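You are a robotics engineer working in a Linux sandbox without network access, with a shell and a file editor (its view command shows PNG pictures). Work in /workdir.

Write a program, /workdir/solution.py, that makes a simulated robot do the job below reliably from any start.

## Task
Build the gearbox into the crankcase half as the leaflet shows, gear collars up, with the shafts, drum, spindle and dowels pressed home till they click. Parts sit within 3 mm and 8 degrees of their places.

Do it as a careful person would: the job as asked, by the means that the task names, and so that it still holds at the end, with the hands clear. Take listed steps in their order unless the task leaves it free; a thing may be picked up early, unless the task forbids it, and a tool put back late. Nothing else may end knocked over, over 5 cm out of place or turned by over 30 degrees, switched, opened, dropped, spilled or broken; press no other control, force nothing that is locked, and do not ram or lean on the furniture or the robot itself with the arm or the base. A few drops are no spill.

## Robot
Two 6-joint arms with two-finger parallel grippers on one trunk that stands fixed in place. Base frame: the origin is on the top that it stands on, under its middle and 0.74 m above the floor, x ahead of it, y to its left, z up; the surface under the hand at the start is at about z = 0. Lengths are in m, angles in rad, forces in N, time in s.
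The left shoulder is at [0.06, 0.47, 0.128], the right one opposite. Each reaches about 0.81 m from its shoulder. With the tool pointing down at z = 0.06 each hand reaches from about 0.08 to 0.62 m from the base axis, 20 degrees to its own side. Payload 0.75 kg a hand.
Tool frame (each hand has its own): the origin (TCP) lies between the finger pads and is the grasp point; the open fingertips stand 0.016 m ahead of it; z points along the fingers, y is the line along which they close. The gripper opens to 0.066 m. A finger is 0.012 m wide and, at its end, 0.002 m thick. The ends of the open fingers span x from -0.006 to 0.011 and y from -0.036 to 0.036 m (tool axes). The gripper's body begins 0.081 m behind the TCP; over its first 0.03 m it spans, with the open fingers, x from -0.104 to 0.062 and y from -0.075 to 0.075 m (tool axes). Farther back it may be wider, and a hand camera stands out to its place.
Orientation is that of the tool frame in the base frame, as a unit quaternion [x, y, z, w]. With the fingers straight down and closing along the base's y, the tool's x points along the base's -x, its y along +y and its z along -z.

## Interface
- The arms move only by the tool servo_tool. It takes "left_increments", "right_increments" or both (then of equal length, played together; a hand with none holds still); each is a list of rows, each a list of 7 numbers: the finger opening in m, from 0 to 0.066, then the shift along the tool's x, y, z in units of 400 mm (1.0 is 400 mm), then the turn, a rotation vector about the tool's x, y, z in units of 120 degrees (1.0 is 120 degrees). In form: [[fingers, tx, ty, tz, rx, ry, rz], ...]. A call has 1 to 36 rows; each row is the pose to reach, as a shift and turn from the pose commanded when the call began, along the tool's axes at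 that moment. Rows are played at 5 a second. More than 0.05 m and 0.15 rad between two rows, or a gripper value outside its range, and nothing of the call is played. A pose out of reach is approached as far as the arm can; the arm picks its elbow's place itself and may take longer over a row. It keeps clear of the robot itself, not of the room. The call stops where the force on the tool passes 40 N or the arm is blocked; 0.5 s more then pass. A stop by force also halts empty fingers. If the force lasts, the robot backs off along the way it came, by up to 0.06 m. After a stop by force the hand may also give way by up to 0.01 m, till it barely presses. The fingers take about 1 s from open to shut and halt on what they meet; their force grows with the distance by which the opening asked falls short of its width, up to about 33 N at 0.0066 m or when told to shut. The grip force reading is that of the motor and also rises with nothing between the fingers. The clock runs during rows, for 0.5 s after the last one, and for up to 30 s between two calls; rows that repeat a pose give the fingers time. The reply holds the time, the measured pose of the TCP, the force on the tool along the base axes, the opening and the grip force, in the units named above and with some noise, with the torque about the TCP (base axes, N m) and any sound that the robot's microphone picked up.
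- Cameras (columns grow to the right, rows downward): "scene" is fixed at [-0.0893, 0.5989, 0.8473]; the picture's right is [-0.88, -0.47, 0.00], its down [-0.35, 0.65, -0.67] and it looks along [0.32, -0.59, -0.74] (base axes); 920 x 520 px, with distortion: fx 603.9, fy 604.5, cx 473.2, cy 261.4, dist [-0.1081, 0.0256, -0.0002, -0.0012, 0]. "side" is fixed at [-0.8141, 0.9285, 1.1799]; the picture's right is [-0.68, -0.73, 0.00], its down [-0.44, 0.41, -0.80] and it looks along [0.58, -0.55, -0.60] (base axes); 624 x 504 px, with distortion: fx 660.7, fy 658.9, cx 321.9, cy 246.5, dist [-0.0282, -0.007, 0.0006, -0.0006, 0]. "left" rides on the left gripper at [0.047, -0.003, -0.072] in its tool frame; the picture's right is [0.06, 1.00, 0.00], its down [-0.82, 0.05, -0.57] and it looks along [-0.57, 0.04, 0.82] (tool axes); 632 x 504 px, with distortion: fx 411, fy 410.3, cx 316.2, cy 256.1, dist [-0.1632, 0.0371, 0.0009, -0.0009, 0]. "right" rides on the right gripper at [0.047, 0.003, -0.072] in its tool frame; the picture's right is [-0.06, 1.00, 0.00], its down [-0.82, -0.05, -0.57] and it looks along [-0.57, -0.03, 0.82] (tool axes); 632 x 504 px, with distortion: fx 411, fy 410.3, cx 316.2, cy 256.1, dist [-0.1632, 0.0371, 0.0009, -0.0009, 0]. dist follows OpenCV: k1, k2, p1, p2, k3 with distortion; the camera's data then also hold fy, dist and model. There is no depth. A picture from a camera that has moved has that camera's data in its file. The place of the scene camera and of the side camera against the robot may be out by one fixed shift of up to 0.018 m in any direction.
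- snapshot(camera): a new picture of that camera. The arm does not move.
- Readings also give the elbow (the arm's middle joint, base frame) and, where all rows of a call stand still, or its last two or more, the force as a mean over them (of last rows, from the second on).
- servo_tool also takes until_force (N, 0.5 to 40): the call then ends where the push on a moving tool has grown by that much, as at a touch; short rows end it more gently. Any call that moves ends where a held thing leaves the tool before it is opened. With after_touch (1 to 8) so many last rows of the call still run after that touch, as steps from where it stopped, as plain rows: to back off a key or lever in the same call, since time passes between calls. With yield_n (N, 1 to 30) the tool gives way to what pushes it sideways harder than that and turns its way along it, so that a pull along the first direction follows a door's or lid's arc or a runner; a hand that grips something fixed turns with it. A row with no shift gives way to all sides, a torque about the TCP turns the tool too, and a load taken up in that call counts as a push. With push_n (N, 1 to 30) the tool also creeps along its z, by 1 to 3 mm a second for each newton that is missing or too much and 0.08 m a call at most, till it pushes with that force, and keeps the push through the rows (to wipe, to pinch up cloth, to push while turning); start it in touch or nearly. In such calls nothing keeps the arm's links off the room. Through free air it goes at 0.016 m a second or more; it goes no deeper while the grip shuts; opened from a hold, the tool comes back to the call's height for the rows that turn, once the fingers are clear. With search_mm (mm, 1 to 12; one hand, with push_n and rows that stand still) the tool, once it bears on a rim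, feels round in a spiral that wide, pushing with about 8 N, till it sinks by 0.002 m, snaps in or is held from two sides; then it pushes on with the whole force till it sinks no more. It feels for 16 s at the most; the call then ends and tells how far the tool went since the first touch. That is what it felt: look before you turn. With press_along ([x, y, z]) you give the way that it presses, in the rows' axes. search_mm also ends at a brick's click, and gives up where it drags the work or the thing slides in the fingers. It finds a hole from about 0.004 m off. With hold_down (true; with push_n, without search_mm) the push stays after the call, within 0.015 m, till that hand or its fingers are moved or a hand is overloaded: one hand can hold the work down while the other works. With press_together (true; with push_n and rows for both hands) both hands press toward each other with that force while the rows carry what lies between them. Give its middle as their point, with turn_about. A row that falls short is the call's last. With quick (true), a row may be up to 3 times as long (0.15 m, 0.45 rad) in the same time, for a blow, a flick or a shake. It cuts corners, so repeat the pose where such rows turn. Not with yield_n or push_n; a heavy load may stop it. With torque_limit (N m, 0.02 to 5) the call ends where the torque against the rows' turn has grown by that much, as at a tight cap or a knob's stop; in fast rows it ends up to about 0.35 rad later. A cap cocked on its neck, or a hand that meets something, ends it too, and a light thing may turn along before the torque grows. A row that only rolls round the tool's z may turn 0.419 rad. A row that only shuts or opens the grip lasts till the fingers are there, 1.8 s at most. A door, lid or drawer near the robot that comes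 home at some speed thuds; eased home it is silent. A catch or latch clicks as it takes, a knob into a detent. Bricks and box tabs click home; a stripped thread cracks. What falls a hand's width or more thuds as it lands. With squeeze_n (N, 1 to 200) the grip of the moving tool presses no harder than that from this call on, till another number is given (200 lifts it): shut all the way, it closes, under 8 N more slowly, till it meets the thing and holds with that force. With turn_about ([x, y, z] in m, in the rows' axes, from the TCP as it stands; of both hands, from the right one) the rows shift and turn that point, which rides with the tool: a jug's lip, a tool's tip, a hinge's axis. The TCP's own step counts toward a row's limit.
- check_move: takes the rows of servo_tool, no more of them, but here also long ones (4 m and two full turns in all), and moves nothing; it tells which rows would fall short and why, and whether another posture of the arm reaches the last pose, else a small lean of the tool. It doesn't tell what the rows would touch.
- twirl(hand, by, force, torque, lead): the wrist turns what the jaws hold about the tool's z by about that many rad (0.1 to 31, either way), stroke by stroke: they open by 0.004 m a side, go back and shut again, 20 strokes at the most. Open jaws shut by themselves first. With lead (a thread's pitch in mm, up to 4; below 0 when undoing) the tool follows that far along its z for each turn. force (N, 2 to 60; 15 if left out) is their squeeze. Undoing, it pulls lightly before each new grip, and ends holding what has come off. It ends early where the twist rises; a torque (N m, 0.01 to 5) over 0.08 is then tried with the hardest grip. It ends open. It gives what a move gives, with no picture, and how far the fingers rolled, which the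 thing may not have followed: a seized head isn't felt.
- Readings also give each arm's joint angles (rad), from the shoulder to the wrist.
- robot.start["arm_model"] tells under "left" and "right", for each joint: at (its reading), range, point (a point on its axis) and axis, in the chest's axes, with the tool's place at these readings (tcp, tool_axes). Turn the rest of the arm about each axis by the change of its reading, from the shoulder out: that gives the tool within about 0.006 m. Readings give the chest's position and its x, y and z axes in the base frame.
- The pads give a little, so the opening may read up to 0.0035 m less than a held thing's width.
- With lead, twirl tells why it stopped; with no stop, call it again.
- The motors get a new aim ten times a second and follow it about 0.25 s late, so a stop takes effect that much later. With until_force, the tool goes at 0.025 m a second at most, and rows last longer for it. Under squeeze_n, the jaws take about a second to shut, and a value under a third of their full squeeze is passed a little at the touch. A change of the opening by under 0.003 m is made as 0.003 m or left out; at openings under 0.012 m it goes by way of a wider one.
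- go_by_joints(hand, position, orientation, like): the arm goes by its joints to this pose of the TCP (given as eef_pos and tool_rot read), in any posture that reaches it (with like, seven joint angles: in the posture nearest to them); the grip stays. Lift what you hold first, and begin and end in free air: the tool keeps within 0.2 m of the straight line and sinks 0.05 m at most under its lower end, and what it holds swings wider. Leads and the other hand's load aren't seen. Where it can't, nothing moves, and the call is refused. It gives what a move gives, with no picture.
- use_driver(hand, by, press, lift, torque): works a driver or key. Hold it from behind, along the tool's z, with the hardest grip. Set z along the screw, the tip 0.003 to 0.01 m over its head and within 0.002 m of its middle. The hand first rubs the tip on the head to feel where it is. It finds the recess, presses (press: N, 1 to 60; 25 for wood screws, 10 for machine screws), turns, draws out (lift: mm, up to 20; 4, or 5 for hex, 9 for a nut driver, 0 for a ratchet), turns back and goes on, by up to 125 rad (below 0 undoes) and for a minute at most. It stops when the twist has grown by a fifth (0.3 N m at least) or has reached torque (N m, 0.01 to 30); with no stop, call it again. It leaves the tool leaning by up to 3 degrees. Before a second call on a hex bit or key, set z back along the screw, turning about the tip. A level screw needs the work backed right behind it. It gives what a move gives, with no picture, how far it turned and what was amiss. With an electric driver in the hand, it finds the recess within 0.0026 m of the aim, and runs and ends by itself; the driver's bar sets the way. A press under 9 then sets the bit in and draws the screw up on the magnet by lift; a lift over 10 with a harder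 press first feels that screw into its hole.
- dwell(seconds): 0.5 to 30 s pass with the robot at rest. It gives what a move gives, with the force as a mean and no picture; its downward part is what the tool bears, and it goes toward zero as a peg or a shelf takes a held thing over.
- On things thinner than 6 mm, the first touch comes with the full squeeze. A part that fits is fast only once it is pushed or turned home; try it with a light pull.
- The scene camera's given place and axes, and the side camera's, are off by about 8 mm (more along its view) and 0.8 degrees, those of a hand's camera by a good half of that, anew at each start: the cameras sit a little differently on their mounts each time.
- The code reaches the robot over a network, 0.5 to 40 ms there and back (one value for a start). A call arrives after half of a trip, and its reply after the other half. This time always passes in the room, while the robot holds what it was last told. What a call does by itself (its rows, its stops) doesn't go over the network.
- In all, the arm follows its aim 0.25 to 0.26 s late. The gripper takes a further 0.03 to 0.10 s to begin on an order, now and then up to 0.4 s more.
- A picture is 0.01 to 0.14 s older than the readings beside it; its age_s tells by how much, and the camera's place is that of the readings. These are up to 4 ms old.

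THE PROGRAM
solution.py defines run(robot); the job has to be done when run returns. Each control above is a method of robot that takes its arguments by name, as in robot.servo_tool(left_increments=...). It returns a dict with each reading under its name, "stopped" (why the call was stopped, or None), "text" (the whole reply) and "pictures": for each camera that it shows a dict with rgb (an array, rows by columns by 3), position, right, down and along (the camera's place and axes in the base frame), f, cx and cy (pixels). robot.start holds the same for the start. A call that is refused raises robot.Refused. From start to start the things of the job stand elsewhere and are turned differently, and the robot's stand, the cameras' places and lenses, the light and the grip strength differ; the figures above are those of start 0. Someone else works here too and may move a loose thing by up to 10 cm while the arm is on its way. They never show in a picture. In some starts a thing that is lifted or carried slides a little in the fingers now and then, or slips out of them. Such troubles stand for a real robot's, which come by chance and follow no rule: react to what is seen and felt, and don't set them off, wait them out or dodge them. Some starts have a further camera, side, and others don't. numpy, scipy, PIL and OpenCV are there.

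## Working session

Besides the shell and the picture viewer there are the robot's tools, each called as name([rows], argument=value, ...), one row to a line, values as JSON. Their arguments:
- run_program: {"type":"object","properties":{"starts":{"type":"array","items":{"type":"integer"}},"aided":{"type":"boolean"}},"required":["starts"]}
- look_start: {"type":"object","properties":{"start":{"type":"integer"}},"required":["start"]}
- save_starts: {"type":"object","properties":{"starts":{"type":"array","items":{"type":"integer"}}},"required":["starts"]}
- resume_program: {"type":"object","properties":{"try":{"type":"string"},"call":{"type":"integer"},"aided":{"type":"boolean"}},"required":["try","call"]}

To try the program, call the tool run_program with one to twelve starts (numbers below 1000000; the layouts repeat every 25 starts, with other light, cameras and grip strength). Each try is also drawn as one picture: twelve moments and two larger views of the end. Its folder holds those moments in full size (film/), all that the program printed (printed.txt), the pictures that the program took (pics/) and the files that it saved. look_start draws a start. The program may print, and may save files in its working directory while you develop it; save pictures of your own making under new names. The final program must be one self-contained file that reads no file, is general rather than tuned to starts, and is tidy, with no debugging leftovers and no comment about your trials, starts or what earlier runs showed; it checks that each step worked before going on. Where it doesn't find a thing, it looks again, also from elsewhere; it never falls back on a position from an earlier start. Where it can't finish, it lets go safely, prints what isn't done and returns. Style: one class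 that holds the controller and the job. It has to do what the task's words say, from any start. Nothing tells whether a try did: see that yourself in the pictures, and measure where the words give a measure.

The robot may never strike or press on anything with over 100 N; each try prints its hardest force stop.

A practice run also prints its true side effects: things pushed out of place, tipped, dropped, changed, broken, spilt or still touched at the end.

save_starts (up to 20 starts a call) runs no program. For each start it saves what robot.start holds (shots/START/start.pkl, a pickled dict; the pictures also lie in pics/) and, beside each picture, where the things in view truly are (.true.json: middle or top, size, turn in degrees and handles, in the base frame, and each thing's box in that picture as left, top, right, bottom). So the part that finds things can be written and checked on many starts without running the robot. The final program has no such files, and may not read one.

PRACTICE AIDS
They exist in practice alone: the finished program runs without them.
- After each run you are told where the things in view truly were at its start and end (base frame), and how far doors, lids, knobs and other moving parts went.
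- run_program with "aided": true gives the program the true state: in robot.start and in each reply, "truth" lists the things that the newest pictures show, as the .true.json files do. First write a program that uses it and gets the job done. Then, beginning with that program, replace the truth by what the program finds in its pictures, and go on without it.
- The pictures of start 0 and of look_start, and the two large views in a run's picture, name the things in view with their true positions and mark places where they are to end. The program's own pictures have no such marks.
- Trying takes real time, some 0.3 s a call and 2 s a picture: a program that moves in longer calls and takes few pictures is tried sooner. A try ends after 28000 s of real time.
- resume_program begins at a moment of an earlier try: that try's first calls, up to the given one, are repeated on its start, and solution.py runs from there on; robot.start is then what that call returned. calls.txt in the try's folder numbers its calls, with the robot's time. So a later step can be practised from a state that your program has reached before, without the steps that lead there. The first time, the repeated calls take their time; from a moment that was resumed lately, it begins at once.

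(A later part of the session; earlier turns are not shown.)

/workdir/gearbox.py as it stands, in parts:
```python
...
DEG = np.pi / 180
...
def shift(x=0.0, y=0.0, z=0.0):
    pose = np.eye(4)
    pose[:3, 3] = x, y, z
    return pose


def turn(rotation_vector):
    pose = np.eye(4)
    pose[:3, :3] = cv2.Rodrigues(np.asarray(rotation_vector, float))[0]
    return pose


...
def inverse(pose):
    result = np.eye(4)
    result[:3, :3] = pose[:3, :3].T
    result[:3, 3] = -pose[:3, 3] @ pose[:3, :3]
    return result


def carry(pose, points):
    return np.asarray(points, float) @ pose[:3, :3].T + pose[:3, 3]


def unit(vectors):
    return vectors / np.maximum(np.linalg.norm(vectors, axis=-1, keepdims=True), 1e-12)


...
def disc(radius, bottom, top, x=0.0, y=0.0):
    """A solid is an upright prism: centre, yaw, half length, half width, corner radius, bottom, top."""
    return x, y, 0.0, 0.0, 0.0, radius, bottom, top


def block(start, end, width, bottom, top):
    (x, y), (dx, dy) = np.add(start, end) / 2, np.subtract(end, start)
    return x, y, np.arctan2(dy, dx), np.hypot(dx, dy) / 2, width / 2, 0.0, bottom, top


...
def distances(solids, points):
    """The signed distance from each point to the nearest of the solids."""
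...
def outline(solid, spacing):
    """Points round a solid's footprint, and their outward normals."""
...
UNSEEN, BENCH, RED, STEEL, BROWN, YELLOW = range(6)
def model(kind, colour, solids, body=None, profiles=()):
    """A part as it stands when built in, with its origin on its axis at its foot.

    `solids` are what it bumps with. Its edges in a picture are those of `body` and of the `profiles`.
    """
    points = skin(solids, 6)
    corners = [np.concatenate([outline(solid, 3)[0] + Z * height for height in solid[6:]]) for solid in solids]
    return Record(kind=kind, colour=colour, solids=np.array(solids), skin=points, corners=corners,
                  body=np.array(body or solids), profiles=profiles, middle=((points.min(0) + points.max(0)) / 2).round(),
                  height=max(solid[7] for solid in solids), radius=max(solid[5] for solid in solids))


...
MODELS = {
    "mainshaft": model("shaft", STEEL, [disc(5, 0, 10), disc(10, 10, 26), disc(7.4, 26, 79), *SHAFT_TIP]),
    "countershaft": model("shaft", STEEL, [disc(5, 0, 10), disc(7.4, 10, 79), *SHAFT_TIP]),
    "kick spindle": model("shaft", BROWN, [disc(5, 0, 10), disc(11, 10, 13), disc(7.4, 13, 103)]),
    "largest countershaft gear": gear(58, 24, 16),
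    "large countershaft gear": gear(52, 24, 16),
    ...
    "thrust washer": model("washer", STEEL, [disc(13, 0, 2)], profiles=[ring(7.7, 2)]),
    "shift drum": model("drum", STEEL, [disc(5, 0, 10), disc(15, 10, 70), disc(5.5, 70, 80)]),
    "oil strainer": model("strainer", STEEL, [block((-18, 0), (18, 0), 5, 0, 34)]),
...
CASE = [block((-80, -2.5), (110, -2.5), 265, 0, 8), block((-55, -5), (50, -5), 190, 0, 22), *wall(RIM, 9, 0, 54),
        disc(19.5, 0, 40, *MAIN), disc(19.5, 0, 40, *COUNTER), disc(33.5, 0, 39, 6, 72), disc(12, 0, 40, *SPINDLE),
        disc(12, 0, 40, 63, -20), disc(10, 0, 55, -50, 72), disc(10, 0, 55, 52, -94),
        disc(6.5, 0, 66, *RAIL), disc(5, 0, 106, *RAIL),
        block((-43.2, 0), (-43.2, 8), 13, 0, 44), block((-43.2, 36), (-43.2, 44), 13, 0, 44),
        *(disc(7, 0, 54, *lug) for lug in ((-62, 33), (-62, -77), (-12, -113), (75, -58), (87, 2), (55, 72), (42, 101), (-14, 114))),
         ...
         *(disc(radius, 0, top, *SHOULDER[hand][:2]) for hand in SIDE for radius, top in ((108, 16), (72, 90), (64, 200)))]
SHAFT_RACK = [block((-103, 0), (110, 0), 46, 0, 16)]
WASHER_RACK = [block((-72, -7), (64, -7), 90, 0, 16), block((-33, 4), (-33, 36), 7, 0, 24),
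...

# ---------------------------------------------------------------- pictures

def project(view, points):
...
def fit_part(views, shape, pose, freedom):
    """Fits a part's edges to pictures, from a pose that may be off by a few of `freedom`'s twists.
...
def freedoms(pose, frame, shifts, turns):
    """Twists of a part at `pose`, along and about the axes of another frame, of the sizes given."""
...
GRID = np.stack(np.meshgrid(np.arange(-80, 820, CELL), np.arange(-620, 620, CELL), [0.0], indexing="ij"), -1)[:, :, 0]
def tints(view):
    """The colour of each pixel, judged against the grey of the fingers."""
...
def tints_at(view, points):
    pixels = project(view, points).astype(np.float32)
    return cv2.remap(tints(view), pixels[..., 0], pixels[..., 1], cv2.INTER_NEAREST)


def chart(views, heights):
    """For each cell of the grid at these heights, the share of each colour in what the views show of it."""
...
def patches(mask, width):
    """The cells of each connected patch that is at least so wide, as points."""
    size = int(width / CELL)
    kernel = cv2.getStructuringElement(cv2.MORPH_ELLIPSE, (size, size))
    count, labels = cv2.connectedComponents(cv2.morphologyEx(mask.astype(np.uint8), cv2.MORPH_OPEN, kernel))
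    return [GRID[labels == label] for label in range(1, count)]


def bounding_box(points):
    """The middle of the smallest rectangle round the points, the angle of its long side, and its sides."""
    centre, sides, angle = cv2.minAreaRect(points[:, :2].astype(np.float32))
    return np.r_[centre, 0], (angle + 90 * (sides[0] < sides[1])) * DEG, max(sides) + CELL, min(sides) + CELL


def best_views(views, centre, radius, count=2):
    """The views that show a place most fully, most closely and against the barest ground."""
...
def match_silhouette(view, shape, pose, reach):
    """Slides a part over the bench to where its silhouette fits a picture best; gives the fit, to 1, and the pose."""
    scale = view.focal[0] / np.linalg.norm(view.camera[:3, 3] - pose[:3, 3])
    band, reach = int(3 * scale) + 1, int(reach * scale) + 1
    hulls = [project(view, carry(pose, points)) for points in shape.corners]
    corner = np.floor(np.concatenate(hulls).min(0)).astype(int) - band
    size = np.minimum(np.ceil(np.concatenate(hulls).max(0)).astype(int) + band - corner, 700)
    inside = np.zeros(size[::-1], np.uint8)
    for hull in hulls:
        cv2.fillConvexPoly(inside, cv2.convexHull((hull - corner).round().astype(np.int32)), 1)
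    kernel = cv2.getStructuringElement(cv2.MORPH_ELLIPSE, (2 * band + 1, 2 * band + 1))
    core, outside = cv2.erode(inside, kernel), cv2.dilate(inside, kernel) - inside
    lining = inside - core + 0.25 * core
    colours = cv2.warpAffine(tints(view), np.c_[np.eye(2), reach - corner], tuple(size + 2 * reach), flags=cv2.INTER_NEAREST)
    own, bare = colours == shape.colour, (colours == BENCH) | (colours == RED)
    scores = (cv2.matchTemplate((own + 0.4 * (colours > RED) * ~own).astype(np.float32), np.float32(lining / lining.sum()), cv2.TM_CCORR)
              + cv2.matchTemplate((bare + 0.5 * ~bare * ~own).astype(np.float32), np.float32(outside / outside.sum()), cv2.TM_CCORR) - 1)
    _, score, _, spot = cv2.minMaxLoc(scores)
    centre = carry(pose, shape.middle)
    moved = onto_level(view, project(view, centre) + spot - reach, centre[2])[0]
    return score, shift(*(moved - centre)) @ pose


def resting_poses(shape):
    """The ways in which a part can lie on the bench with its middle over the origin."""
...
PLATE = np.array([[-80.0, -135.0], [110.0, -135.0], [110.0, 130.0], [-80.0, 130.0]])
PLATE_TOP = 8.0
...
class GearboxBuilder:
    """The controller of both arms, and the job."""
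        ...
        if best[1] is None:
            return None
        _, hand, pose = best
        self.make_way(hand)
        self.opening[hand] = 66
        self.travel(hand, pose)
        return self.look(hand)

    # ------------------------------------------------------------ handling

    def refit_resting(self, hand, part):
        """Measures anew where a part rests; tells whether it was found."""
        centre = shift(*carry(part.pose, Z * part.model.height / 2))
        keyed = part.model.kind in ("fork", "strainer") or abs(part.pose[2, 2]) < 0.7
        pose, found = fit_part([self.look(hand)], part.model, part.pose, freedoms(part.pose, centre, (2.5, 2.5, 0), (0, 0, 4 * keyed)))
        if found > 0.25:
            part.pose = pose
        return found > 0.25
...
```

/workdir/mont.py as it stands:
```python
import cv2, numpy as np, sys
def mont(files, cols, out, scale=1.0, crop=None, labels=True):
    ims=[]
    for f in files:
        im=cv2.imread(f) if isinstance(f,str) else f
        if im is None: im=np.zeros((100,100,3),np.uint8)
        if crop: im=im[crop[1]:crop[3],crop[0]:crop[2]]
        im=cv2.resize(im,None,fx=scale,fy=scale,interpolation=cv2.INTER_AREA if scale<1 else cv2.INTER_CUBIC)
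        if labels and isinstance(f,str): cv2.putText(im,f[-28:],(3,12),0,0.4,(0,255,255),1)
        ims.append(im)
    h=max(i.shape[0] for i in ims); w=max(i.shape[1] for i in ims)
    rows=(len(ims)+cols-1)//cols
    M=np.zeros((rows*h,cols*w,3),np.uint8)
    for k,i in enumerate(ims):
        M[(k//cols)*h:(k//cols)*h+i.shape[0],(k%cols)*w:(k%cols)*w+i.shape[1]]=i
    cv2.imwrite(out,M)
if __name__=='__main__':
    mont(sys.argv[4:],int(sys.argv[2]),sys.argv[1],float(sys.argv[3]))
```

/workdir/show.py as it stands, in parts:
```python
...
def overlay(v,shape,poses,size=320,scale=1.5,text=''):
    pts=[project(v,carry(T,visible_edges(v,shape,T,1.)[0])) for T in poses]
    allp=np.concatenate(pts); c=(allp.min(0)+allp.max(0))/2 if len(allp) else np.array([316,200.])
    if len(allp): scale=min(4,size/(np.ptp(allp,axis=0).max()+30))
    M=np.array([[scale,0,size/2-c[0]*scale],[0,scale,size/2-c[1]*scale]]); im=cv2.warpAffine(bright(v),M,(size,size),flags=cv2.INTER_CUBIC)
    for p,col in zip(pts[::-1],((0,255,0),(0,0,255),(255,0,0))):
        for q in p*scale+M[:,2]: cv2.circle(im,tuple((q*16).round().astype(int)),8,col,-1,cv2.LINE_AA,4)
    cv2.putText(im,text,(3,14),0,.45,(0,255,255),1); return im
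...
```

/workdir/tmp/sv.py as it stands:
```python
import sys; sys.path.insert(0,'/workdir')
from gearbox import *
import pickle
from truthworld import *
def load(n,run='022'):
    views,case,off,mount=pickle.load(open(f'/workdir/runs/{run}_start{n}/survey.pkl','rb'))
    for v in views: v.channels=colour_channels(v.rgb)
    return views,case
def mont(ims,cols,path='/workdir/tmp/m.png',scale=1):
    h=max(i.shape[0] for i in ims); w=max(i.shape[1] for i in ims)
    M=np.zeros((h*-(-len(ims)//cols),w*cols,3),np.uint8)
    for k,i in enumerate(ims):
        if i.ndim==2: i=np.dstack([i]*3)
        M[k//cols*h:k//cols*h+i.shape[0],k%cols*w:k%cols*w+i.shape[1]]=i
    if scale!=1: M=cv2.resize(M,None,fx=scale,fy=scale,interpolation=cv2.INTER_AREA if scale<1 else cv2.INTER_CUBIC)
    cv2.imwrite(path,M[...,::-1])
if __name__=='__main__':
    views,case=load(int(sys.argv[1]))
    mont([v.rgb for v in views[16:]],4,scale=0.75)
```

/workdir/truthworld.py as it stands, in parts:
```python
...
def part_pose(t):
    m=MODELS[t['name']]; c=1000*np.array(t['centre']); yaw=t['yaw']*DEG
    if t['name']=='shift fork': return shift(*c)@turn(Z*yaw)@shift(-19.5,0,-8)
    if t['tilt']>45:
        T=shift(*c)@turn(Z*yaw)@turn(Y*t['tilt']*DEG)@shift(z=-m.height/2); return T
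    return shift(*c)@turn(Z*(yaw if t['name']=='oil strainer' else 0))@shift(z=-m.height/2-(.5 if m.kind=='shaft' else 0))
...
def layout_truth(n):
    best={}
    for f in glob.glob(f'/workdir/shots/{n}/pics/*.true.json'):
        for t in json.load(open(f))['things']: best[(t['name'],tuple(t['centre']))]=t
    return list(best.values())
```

View /workdir/tmp/m.png

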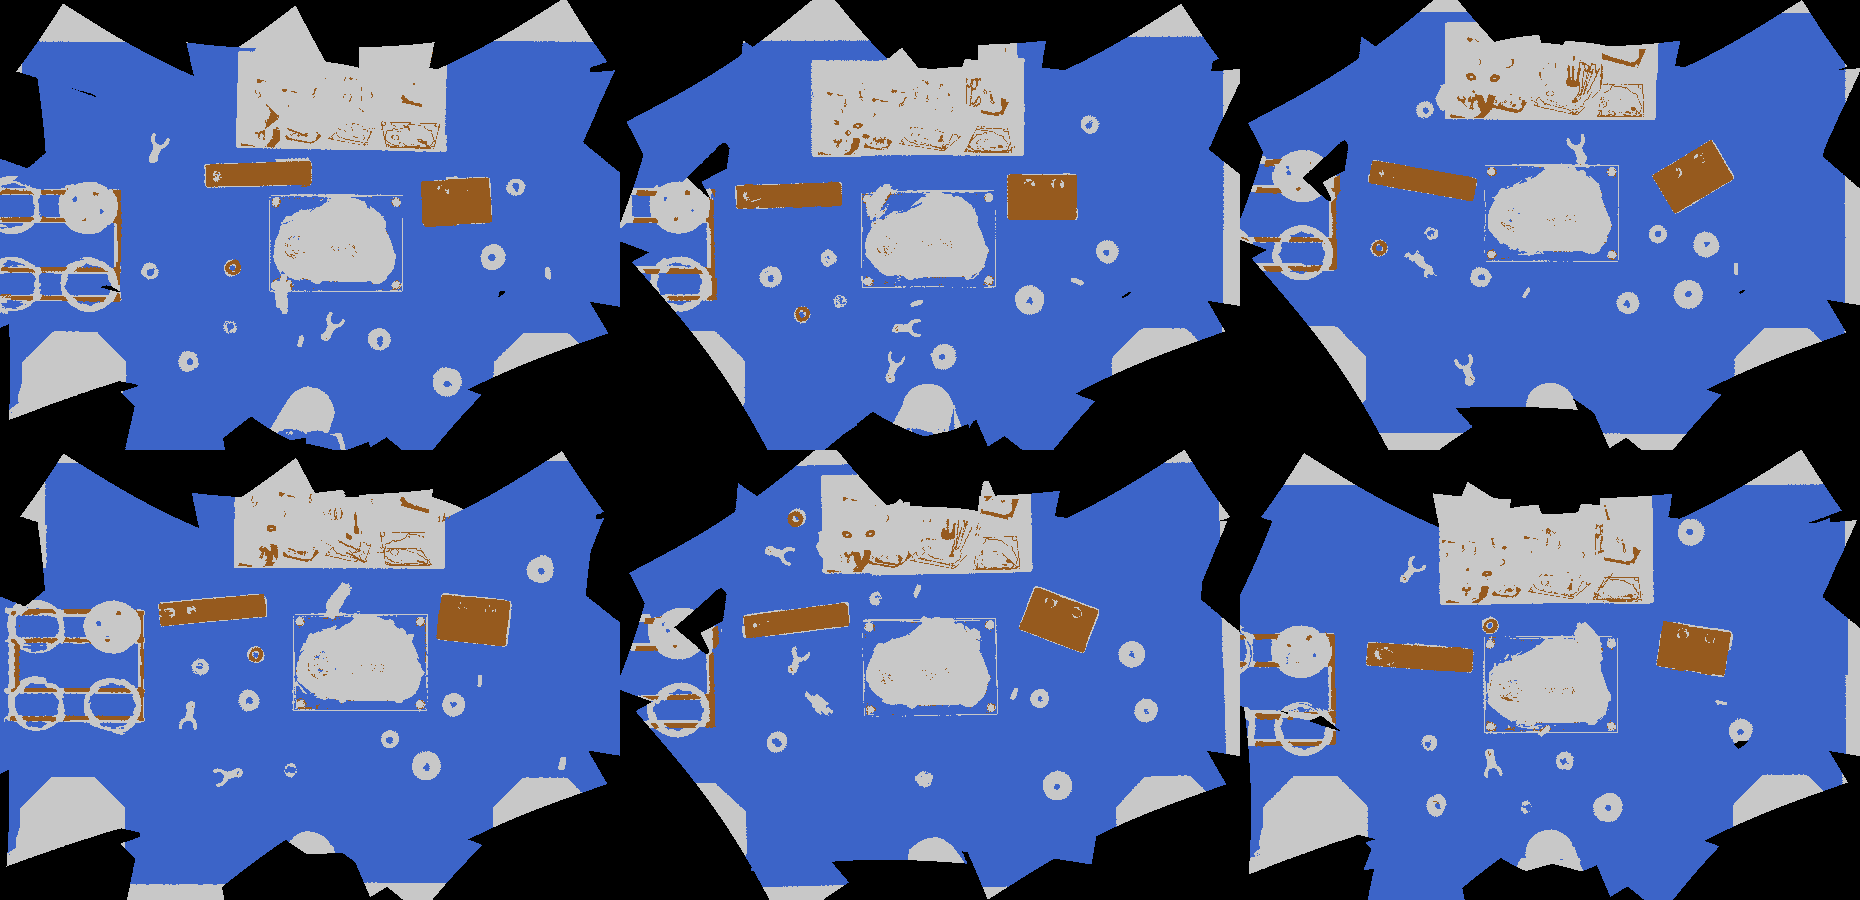

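```bash
cd /workdir && python - <<'E'
s=open('gearbox.py').read()
a=s.index('SHAFT_RACK = '); b=s.index('# ---------------------------------------------------------------- pictures')
s=s[:a]+'''RACKS = (
    Record(length=213, width=46, ribs=[],
           slots=(("mainshaft", shift(-80.5, 0, 6)), ("countershaft", shift(-30.5, 0, 6)), ("kick spindle", shift(79.5, 0, 6)))),
    Record(length=136, width=90, ribs=[block((-29, 11), (-29, 43), 7, 0, 24), block((27, 11), (27, 43), 7, 0, 24),
                                       block((14, -21), (60, -21), 18, 0, 24)],
           slots=(("thrust washer", shift(-29, 27, 24)), ("thrust washer", shift(27, 27, 24)), ("oil strainer", shift(37, -21, 16)))))
RACK_TOP = 16.0


'''+s[b:]
s=s.replace('''    # ------------------------------------------------------------ handling
''','''    def on_plate(self, points, margin=0.0):
        local = carry(inverse(self.case), points)[..., :2]
        return ((local > PLATE[0] - margin) & (local < PLATE[2] + margin)).all(-1)

    def find_surroundings(self, shares):
        """Adds the case, the leaflet behind it and the walls at the bench's end to the fixtures."""
        bench = carry(inverse(self.case), GRID[shares[BENCH] > 0.6])
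        back, right = np.percentile(bench[:, 0], 99.9), np.percentile(bench[:, 1], 0.1)
        self.fixtures += [Record(pose=self.case, solids=CASE),
                          Record(pose=self.case, solids=[block((back + 50, -900), (back + 50, 900), 100, 0, 900),
                                                         block((-900, right - 50), (900, right - 50), 100, 0, 900)])]
        ahead = carry(inverse(self.case), GRID)[..., 0] > PLATE[2, 0]
        sheet = carry(inverse(self.case), max(patches(ahead & (shares[BENCH] < 0.2) & shares[BENCH:].any(0), 60), key=len))
        front = sheet[:, 0].min()
        sides = np.sort(sheet[sheet[:, 0] < front + 40, 1])[[0, -1]]
        self.fixtures.append(Record(pose=self.case @ shift(front - 3, sides.mean()) @ turn(Y * 25 * DEG),
                                    solids=[block((0, 0), (250, 0), np.ptp(sides) + 8, 0, 320)]))

    def find_racks(self, views):
        """Finds the wooden racks that these views show whole, and the parts that stand in them."""
        shares = chart(views, RACK_TOP - 1)
        wood = cv2.morphologyEx(np.uint8((shares[BROWN] > 0.3) & (shares[BENCH] < 0.35)), cv2.MORPH_CLOSE, np.ones((7, 7)))
        for patch in patches(wood, 22):
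            centre, angle, length, width = bounding_box(patch)
            for rack in RACKS:
                if abs(length - rack.length) > 14 or abs(width - rack.width) > 12:
                    continue
                board = [block((-rack.length / 2, 0), (rack.length / 2, 0), rack.width, 0, RACK_TOP)]
                pose = shift(*centre) @ turn(Z * angle)
                pose, _ = fit_part(best_views(views, centre, length / 2, 3), model("rack", BROWN, board), pose,
                                   freedoms(pose, pose, (2, 2, 0), (0, 0, 1.5)))
                ways = []
                for way in (pose, pose @ turn(Z * np.pi)):
                    fits = [fit_part(best_views(views, carry(way @ slot, MODELS[name].middle), 35), MODELS[name], way @ slot,
                                     freedoms(way @ slot, way, (1.2, 1.2, 0), (0, 0, 0))) for name, slot in rack.slots]
                    ways.append((sum(found for _, found in fits), way, fits))
                _, pose, fits = max(ways, key=lambda way: way[0])
                yield rack, Record(pose=pose, solids=board + rack.ribs), fits, [w[0] for w in ways]

    def identify(self, views, spot, names):
        """What lies near a spot: a score, the name and the pose for the likeliest of the parts named."""
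        views = best_views(views, spot, 38, 3)
        colours = tints_at(views[0], spot + GRID[:16, :16] - GRID[8, 8])
        floor, guesses = shift(*spot[:2], PLATE_TOP * self.on_plate(spot)), []
        for name in names:
            shape = MODELS[name]
            if np.mean(colours == shape.colour) > 0.08:
                guesses.append((*max((match_silhouette(views[0], shape, floor @ pose, 20) for pose in resting_poses(shape)),
                                     key=lambda match: match[0]), name))
        results = [(0.0, None, None, None)]
        for fit, pose, name in sorted(guesses, key=lambda guess: -guess[0])[:3]:
            if fit > 0.45:
                pose, found = fit_part(views, MODELS[name], pose, self.resting_freedom(MODELS[name], pose, 1.5))
                fit = np.mean([match_silhouette(view, MODELS[name], pose, 1)[0] for view in views])
                results.append((fit + found, name, pose, (round(fit, 2), round(found, 2))))
        return sorted(results, key=lambda result: -result[0])

    def resting_freedom(self, shape, pose, reach):
        """How a resting part may differ from its pose; across the plate's edge it may also be tilted."""
        keyed = shape.kind in ("fork", "strainer") or abs(pose[2, 2]) < 0.7
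        points = carry(pose, shape.skin)
        propped = self.on_plate(points, 3).any() and not self.on_plate(points, -3).all()
        return freedoms(pose, shift(*carry(pose, shape.middle)), (reach, reach, 4 * propped), (5 * propped, 5 * propped, 5 * keyed))

    def find_loose(self, views, shares, names):
        """The parts among those named that lie loose on the bench, the surest first."""
        filled = shares[STEEL:].sum(0) * (np.array(self.taken) == 0)
        density = cv2.GaussianBlur(filled, (0, 0), 3)
        peaks = (density == cv2.dilate(density, np.ones((11, 11)))) & (density > 0.27)
        spots, found = [], []
        for spot in GRID[peaks][np.argsort(-density[peaks])]:
            if all(np.linalg.norm(spot - other) > 16 for other in spots):
                spots.append(spot)
                found.append(self.identify(views, spot, names))
        return sorted(found, key=lambda result: -result[0][0])

    # ------------------------------------------------------------ handling
''')
open('gearbox.py','w').write(s)
E
cat > tmp/det.py <<'E'
from sv import *
import time
np.set_printoptions(precision=1,suppress=True,linewidth=170)
class Rb: start={'left_width':.066,'right_width':.066}
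for n in map(int,sys.argv[1:]):
    views,case=load(n); t=time.time(); b=GearboxBuilder(Rb); b.case=case
    truth=layout_truth(n)
    def err(name,pose):
        c=carry(pose,MODELS[name].middle); ts=[t for t in truth if t['name']==name]
        if not ts: return '?'
        t=min(ts,key=lambda t:np.linalg.norm(1000*np.array(t['centre'])-c)); return c-1000*np.array(t['centre'])
    shares=chart(views,3.5+8*b.on_plate(GRID)); b.find_surroundings(shares)
    print(n,'leaflet',(inverse(case)@b.fixtures[-1].pose)[:2,3],b.fixtures[-1].solids[0][4],'walls',b.fixtures[-2].solids[0][0]-50,b.fixtures[-2].solids[1][1]+50)
    for rack,fx,fits,ways in b.find_racks(views):
        b.fixtures.append(fx); print('  rack',np.round(ways,2).tolist(),[(carry(inverse(fx.pose),p[:3,3])[:2],round(f,2),err(nm,p)) for (p,f),(nm,_) in zip(fits,rack.slots)])
    b.taken=sum(distances(f.solids if f.solids is not CASE else CASE[1:],carry(inverse(f.pose),GRID[::1,::1]+Z*12))<5 for f in b.fixtures)
    print('  t %.1f'%(time.time()-t))
    names=[k for k,m in MODELS.items() if m.kind in('gear','fork','drum','dowel')]
    res=b.find_loose(views,shares,names)
    for r in res:
        if r[0][0]>.8: print('  %.2f %-28s'%r[0][:2],r[0][3],carry(r[0][2],MODELS[r[0][1]].middle),'err',err(*r[0][1:3]),'| next %.2f'%r[1][0],r[1][1])
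    print('  ',len(res),'t %.1f'%(time.time()-t))
E
cd tmp && python det.py 0 22 | sed 's/array//g; s/np.float64//g'
```

```text
0 leaflet [198.8  -8.1] 212.069120885173 walls 418.7172357363532 -567.767866780173
  rack [0.2, 1.54] [(([-28.6,  24.8]), (0.57), ([-8.2, -0.9, -0. ])), (([28. , 24.7]), (0.56), ([-8.4, -1.5, -0. ])), (([ 37.3, -20.9]), (0.4), ([-7.5, -3.1, -0. ]))]
  rack [1.03, 1.89] [(([-77.9,  -2.8]), (0.52), ([-7. , -1.6, -1. ])), (([-28.4,  -3. ]), (0.65), ([-8.2, -1. , -1. ])), (([82.3, -2.4]), (0.71), '?')]
  t 2.7
  1.44 case dowel                   ((0.83), (0.62)) [ 272.9 -476.3    5. ] err ? | next 0.00 None
  1.44 largest countershaft gear    ((0.74), (0.7)) [  57.8 -273.9    8. ] err [-7.2  0.1  0. ] | next 0.88 large countershaft gear
  1.38 large countershaft gear      ((0.77), (0.61)) [ 305.4 -365.4    8. ] err [-7.6  0.6  0. ] | next 0.94 largest countershaft gear
  1.31 small countershaft gear      ((0.71), (0.6)) [ 141.2 -138.     8. ] err [-7.8 -1.   0. ] | next 1.13 large mainshaft gear
  1.29 shift fork                   ((0.75), (0.53)) [521.  305.1   8. ] err [-7.  -2.9  0. ] | next 0.00 None
  1.28 shift fork                   ((0.75), (0.53)) [163.  -42.8   8. ] err [-7.  -0.8 -0. ] | next 0.00 None
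  1.25 large countershaft gear      ((0.66), (0.59)) [ 305.6 -365.2    8. ] err [-7.4  0.8  0. ] | next 0.94 largest countershaft gear
  1.25 large mainshaft gear         ((0.74), (0.5)) [ 97.3 242.6   6. ] err [-7.7 -0.4 -1. ] | next 0.95 small countershaft gear
  1.20 smallest countershaft gear   ((0.67), (0.54)) [ 444.8 -411.4    6. ] err [-7.2 -0.4 -1. ] | next 1.08 medium mainshaft gear
  1.20 smallest countershaft gear   ((0.66), (0.54)) [ 444.9 -411.4    6. ] err [-7.1 -0.4 -1. ] | next 1.08 medium mainshaft gear
  1.18 case dowel                   ((0.75), (0.42)) [136.4  18.2   5. ] err ? | next 0.00 None
  1.17 medium mainshaft gear        ((0.65), (0.51)) [277.3 320.2   8. ] err [-6.7 -0.8  0. ] | next 0.90 smallest countershaft gear
  1.01 small mainshaft gear         ((0.61), (0.4)) [165.  155.9   8. ] err [-8.  -0.1  0. ] | next 0.67 case dowel
  0.98 kick pinion                  ((0.58), (0.4)) [283.1 153.9   5. ] err [-7.9 -1.1  0. ] | next 0.71 medium mainshaft gear
  0.85 case dowel                   ((0.54), (0.31)) [-62.5 -62.8   5. ] err ? | next 0.00 None
  0.83 case dowel                   ((0.52), (0.32)) [-60.4 -62.2   5. ] err ? | next 0.00 None
   61 t 8.4
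22 leaflet [174.7   7.9] 216.0313275494164 walls 412.6403656606982 -591.629957253379
  rack [0.25, 1.67] [(([-27.8,  25.9]), (0.59), ([ 7.8, -0.5,  0. ])), (([28.8, 26. ]), (0.63), ([ 8.8, -1.5,  0. ])), (([ 35.9, -20.7]), (0.44), ([ 7.5, -0.8,  0. ]))]
  rack [0.92, 1.71] [(([-79.8,   0.8]), (0.46), ([ 5.9,  1.7, -1. ])), (([-27.1,   0.5]), (0.72), ([ 5.6, -0.9, -1. ])), (([80.9,  2.8]), (0.53), '?')]
  t 2.5
  1.57 largest countershaft gear    ((0.82), (0.75)) [ 104.4 -115.7    8. ] err [9.4 1.3 0. ] | next 0.00 None
  1.47 large countershaft gear      ((0.76), (0.71)) [ 653.3 -283.9    8. ] err [ 6.3 -3.9  0. ] | next 0.96 largest countershaft gear
  1.46 shift fork                   ((0.73), (0.73)) [575.7 277.9   8. ] err [5.7 1.9 0. ] | next 0.00 None
  1.26 shift fork                   ((0.74), (0.52)) [192.4 116.7   8. ] err [ 8.4 -1.3  0. ] | next 0.00 None
  1.25 largest countershaft gear    ((0.68), (0.58)) [ 104.5 -115.9    8. ] err [ 9.5  1.1 -0. ] | next 0.00 None
  1.24 medium mainshaft gear        ((0.72), (0.51)) [234.9 238.    8. ] err [ 7.9 -3.   0. ] | next 0.91 smallest countershaft gear
  1.20 smallest countershaft gear   ((0.62), (0.58)) [198.7 -30.2   6. ] err [10.7 -1.2 -1. ] | next 1.03 medium mainshaft gear
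  1.15 case dowel                   ((0.67), (0.48)) [ 315.4 -344.6    5. ] err ? | next 0.00 None
  1.13 case dowel                   ((0.61), (0.52)) [257.1   9.8  12.5] err ? | next 0.00 None
  1.11 small mainshaft gear         ((0.67), (0.44)) [104.6  44.7   8. ] err [ 8.6 -2.3  0. ] | next 0.86 medium mainshaft gear
  1.09 large mainshaft gear         ((0.71), (0.38)) [108.9 226.5   6. ] err [ 4.9 -3.5 -1. ] | next 0.89 small countershaft gear
  1.04 large mainshaft gear         ((0.61), (0.43)) [ 261.7 -384.1    6. ] err [ 157.7 -614.1   -1. ] | next 1.03 small countershaft gear
  0.93 kick pinion                  ((0.6), (0.33)) [468.4 117.5   5. ] err [ 8.4 -0.5  0. ] | next 0.00 None
  0.81 case dowel                   ((0.57), (0.24)) [423.5 598.5   5. ] err ? | next 0.00 None
   49 t 6.6
```

```bash
cd /workdir && cat > tmp/det2.py <<'E'
from sv import *
from show import overlay
np.set_printoptions(precision=1,suppress=True,linewidth=170)
class Rb: start={'left_width':.066,'right_width':.066}
ims=[]
for n,dx in ((0,-7.5),(22,8),(6,0),(13,0),(7,0),(15,0)):
    views,case=load(n); b=GearboxBuilder(Rb); b.case=case
    t=[t for t in layout_truth(n) if t['name']=='shift drum'][0]; P=shift(dx)@part_pose(t); c=carry(P,[0,0,40]); m=MODELS['shift drum']
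    vs=best_views(views,c*[1,1,0],38,3)
    r=b.identify(views,c*[1,1,0],['shift drum'])[0]
    print(n,t['tilt'],t['yaw'],[round(match_silhouette(v,m,P,15)[0],2) for v in vs],r[3],None if r[2] is None else carry(r[2],[0,0,40])-c)
    for v in (vs*3)[:3]: ims.append(overlay(v,m,[P if r[2] is None else r[2]],size=300,text=str(n))[...,::-1])
mont(ims,6)
E
cd tmp && python det2.py | sed 's/array//g; s/np.float64//g'
```

```text
0 104 -179.0 [0.44, 0.28] None None
22 90 -49.0 [0.15, 0.16, 0.12] ((0.38), (0.36)) [-0.1 -0.6  3.6]
6 90 141.0 [0.7, 0.63, 0.65] ((0.65), (0.38)) [-2.5  6.   1.2]
13 81 -42.0 [0.5] ((0.79), (0.45)) [ 0.8  0.7 -4.4]
7 90 55.0 [0.4, 0.43] None None
15 90 -133.0 [0.76, 0.39, 0.71] ((0.53), (0.27)) [-4.8  3.7  0. ]
```

View /workdir/tmp/m.png

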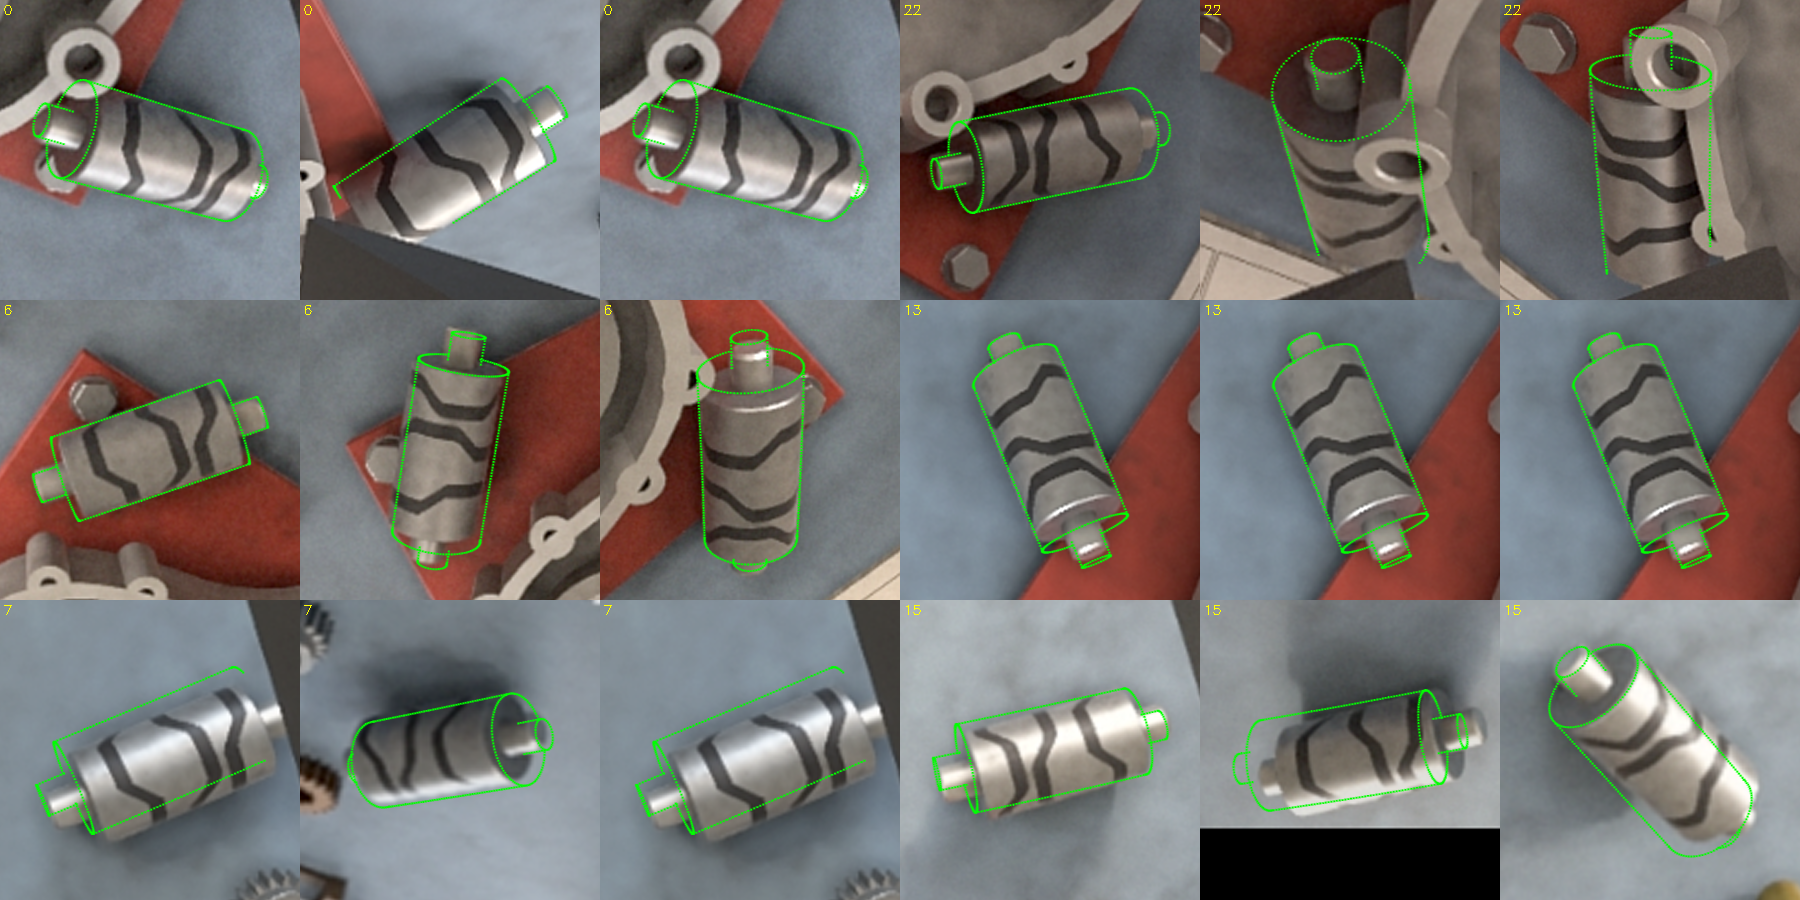

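```bash
cd /workdir && python - <<'E'
s=open('gearbox.py').read()
s=s.replace("[disc(5, 0, 10), disc(15, 10, 70), disc(5.5, 70, 80)]","[disc(5, 0, 12), disc(15, 12, 68), disc(6, 68, 80)]")
s=s.replace('''    own, bare = colours == shape.colour, (colours == BENCH) | (colours == RED)
''','''    own = cv2.morphologyEx(np.uint8(colours == shape.colour), cv2.MORPH_CLOSE, kernel) > 0
    bare = ((colours == BENCH) | (colours == RED)) & ~own
''')
s=s.replace('''    corners = [np.concatenate([outline(solid, 3)[0] + Z * height for height in solid[6:]]) for solid in solids]''',
'''    teeth = [disc(solids[0][5] + 1.3, 0, 10)] if kind == "gear" else []
    corners = [np.concatenate([outline(solid, 3)[0] + Z * height for height in solid[6:]]) for solid in solids + teeth]''')
open('gearbox.py','w').write(s)
E
cat > tmp/det2.py <<'E'
from sv import *
from show import overlay
np.set_printoptions(precision=1,suppress=True,linewidth=170)
class Rb: start={'left_width':.066,'right_width':.066}
ims=[]
for n,dx in ((0,-7.5),(22,8),(6,0),(13,0),(7,-5),(15,0)):
    views,case=load(n); b=GearboxBuilder(Rb); b.case=case
    t=[t for t in layout_truth(n) if t['name']=='shift drum'][0]; P=shift(dx)@part_pose(t); c=carry(P,[0,0,40]); m=MODELS['shift drum']
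    vs=best_views(views,c*[1,1,0],45,1)
    s,P=match_silhouette(vs[0],m,P,15)
    P,f=fit_part(vs,m,P,freedoms(P,shift(*c),(2,2,0),(0,0,3)))
    print(n,round(s,2),round(f,2),carry(P,[0,0,40])-c)
    v=vs[0]
    up=carry(inverse(P),v.camera[:3,3]); a0=np.arctan2(up[1],up[0]); print('  view angle',a0/DEG)
    th=np.arange(60,300,1.)*DEG; zs=np.arange(0,80,.25)
    G=np.stack([15*np.cos(th)[:,None]+0*zs,15*np.sin(th)[:,None]+0*zs,zs+0*th[:,None]],-1)
    px=project(v,carry(P,G)).astype(np.float32); im=cv2.remap(v.rgb,px[...,0],px[...,1],cv2.INTER_CUBIC)
    im[np.cos(th-a0)<0.15]=0
    im=cv2.resize(im,None,fx=1.5,fy=1.5)
    for z in range(0,80,10): cv2.line(im,(z*6,0),(z*6,400),(0,255,0),1)
    for a in range(60,300,30): cv2.line(im,(0,int((a-60)*1.5)),(12,int((a-60)*1.5)),(255,255,0),1); cv2.putText(im,str(a),(14,int((a-60)*1.5)+5),0,.4,(255,255,0),1)
    ims.append(im)
mont(ims,3)
E
cd tmp && python det2.py | sed 's/array//g; s/np.float64//g'
```

```text
0 0.44 0.46 [ 0.1 -0.1  0. ]
  view angle 159.6951630241264
22 0.14 0.25 [-14.    4.8   0. ]
  view angle -153.48845507450147
6 0.71 0.7 [-2.8  5.6  0. ]
  view angle -158.36859782833005
13 0.5 0.34 [2.  1.7 0. ]
  view angle 163.57860501668753
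7 0.42 0.51 [ 7.1 -2.8  0. ]
  view angle -126.41708068250956
15 0.82 0.6 [-3.1  2.9  0. ]
  view angle -154.9881720315986
```

View /workdir/tmp/m.png

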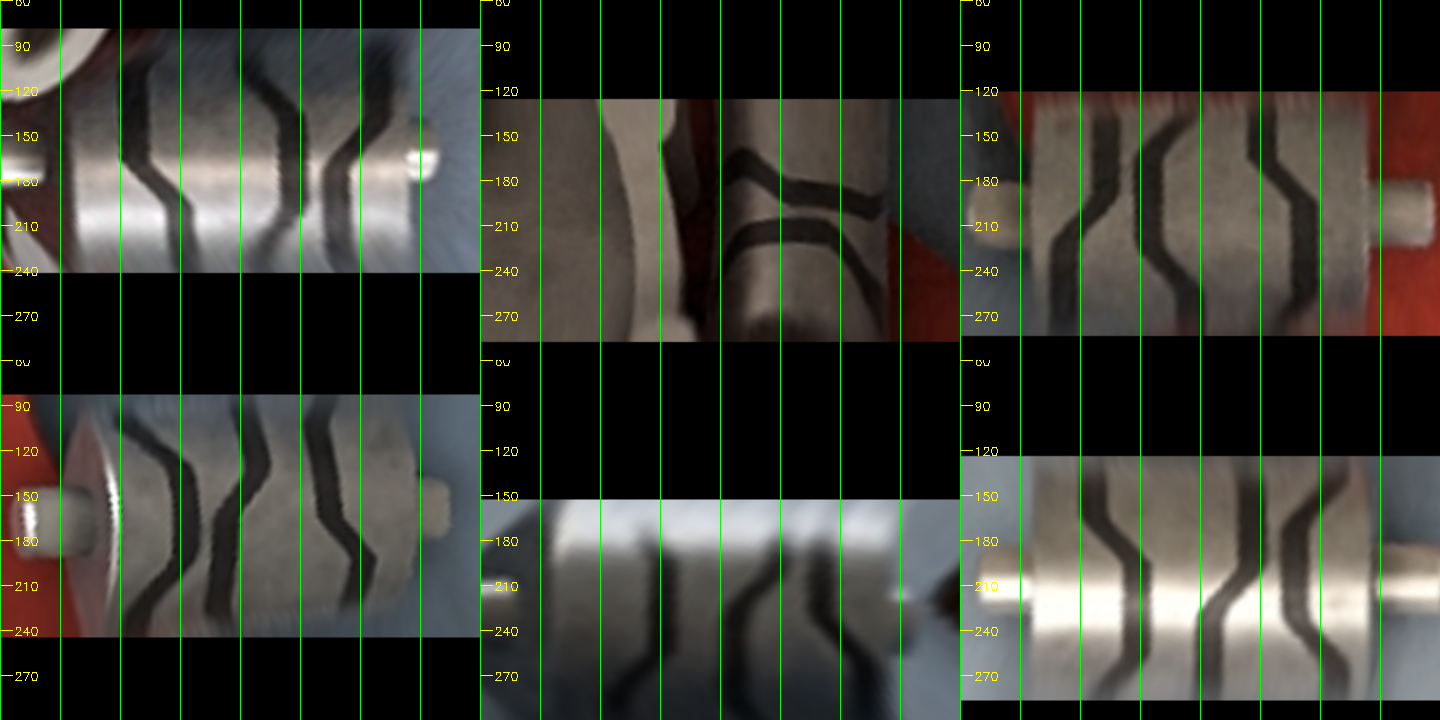

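```bash
cd /workdir && cat > tmp/det3.py <<'E'
from sv import *
class Rb: start={'left_width':.066,'right_width':.066}
pal=np.array([[0,0,0],[60,100,200],[220,0,0],[160,160,160],[150,90,30],[250,230,0]],np.uint8)
ims=[]
for n,dx in ((0,-7.5),(22,8),(13,0),(7,0)):
    views,case=load(n)
    t=[t for t in layout_truth(n) if t['name']=='shift drum'][0]; P=shift(dx)@part_pose(t); c=carry(P,[0,0,40])
    vs=[v for v in views if (tints_at(v,c[None,None])>0).all()]
    vs=sorted(vs,key=lambda v:-unit(v.camera[:3,3]-c)[2])[:4]
    for v in (vs*4)[:4]:
        p=project(v,c); M=np.array([[1.2,0,110-1.2*p[0]],[0,1.2,110-1.2*p[1]]])
        ims+= [cv2.warpAffine(v.rgb,M,(220,220)),cv2.warpAffine(pal[tints(v)],M,(220,220))]
        cv2.putText(ims[-1],'%d: %d %s'%(n,[k for k,w in enumerate(views) if w is v][0],[k for k,w in enumerate(best_views(views,c*[1,1,0],45,3)) if w is v]),(3,14),0,.5,(255,255,0),1)
mont(ims,8)
E
cd tmp && python det3.py
```

```text
(no output)
```

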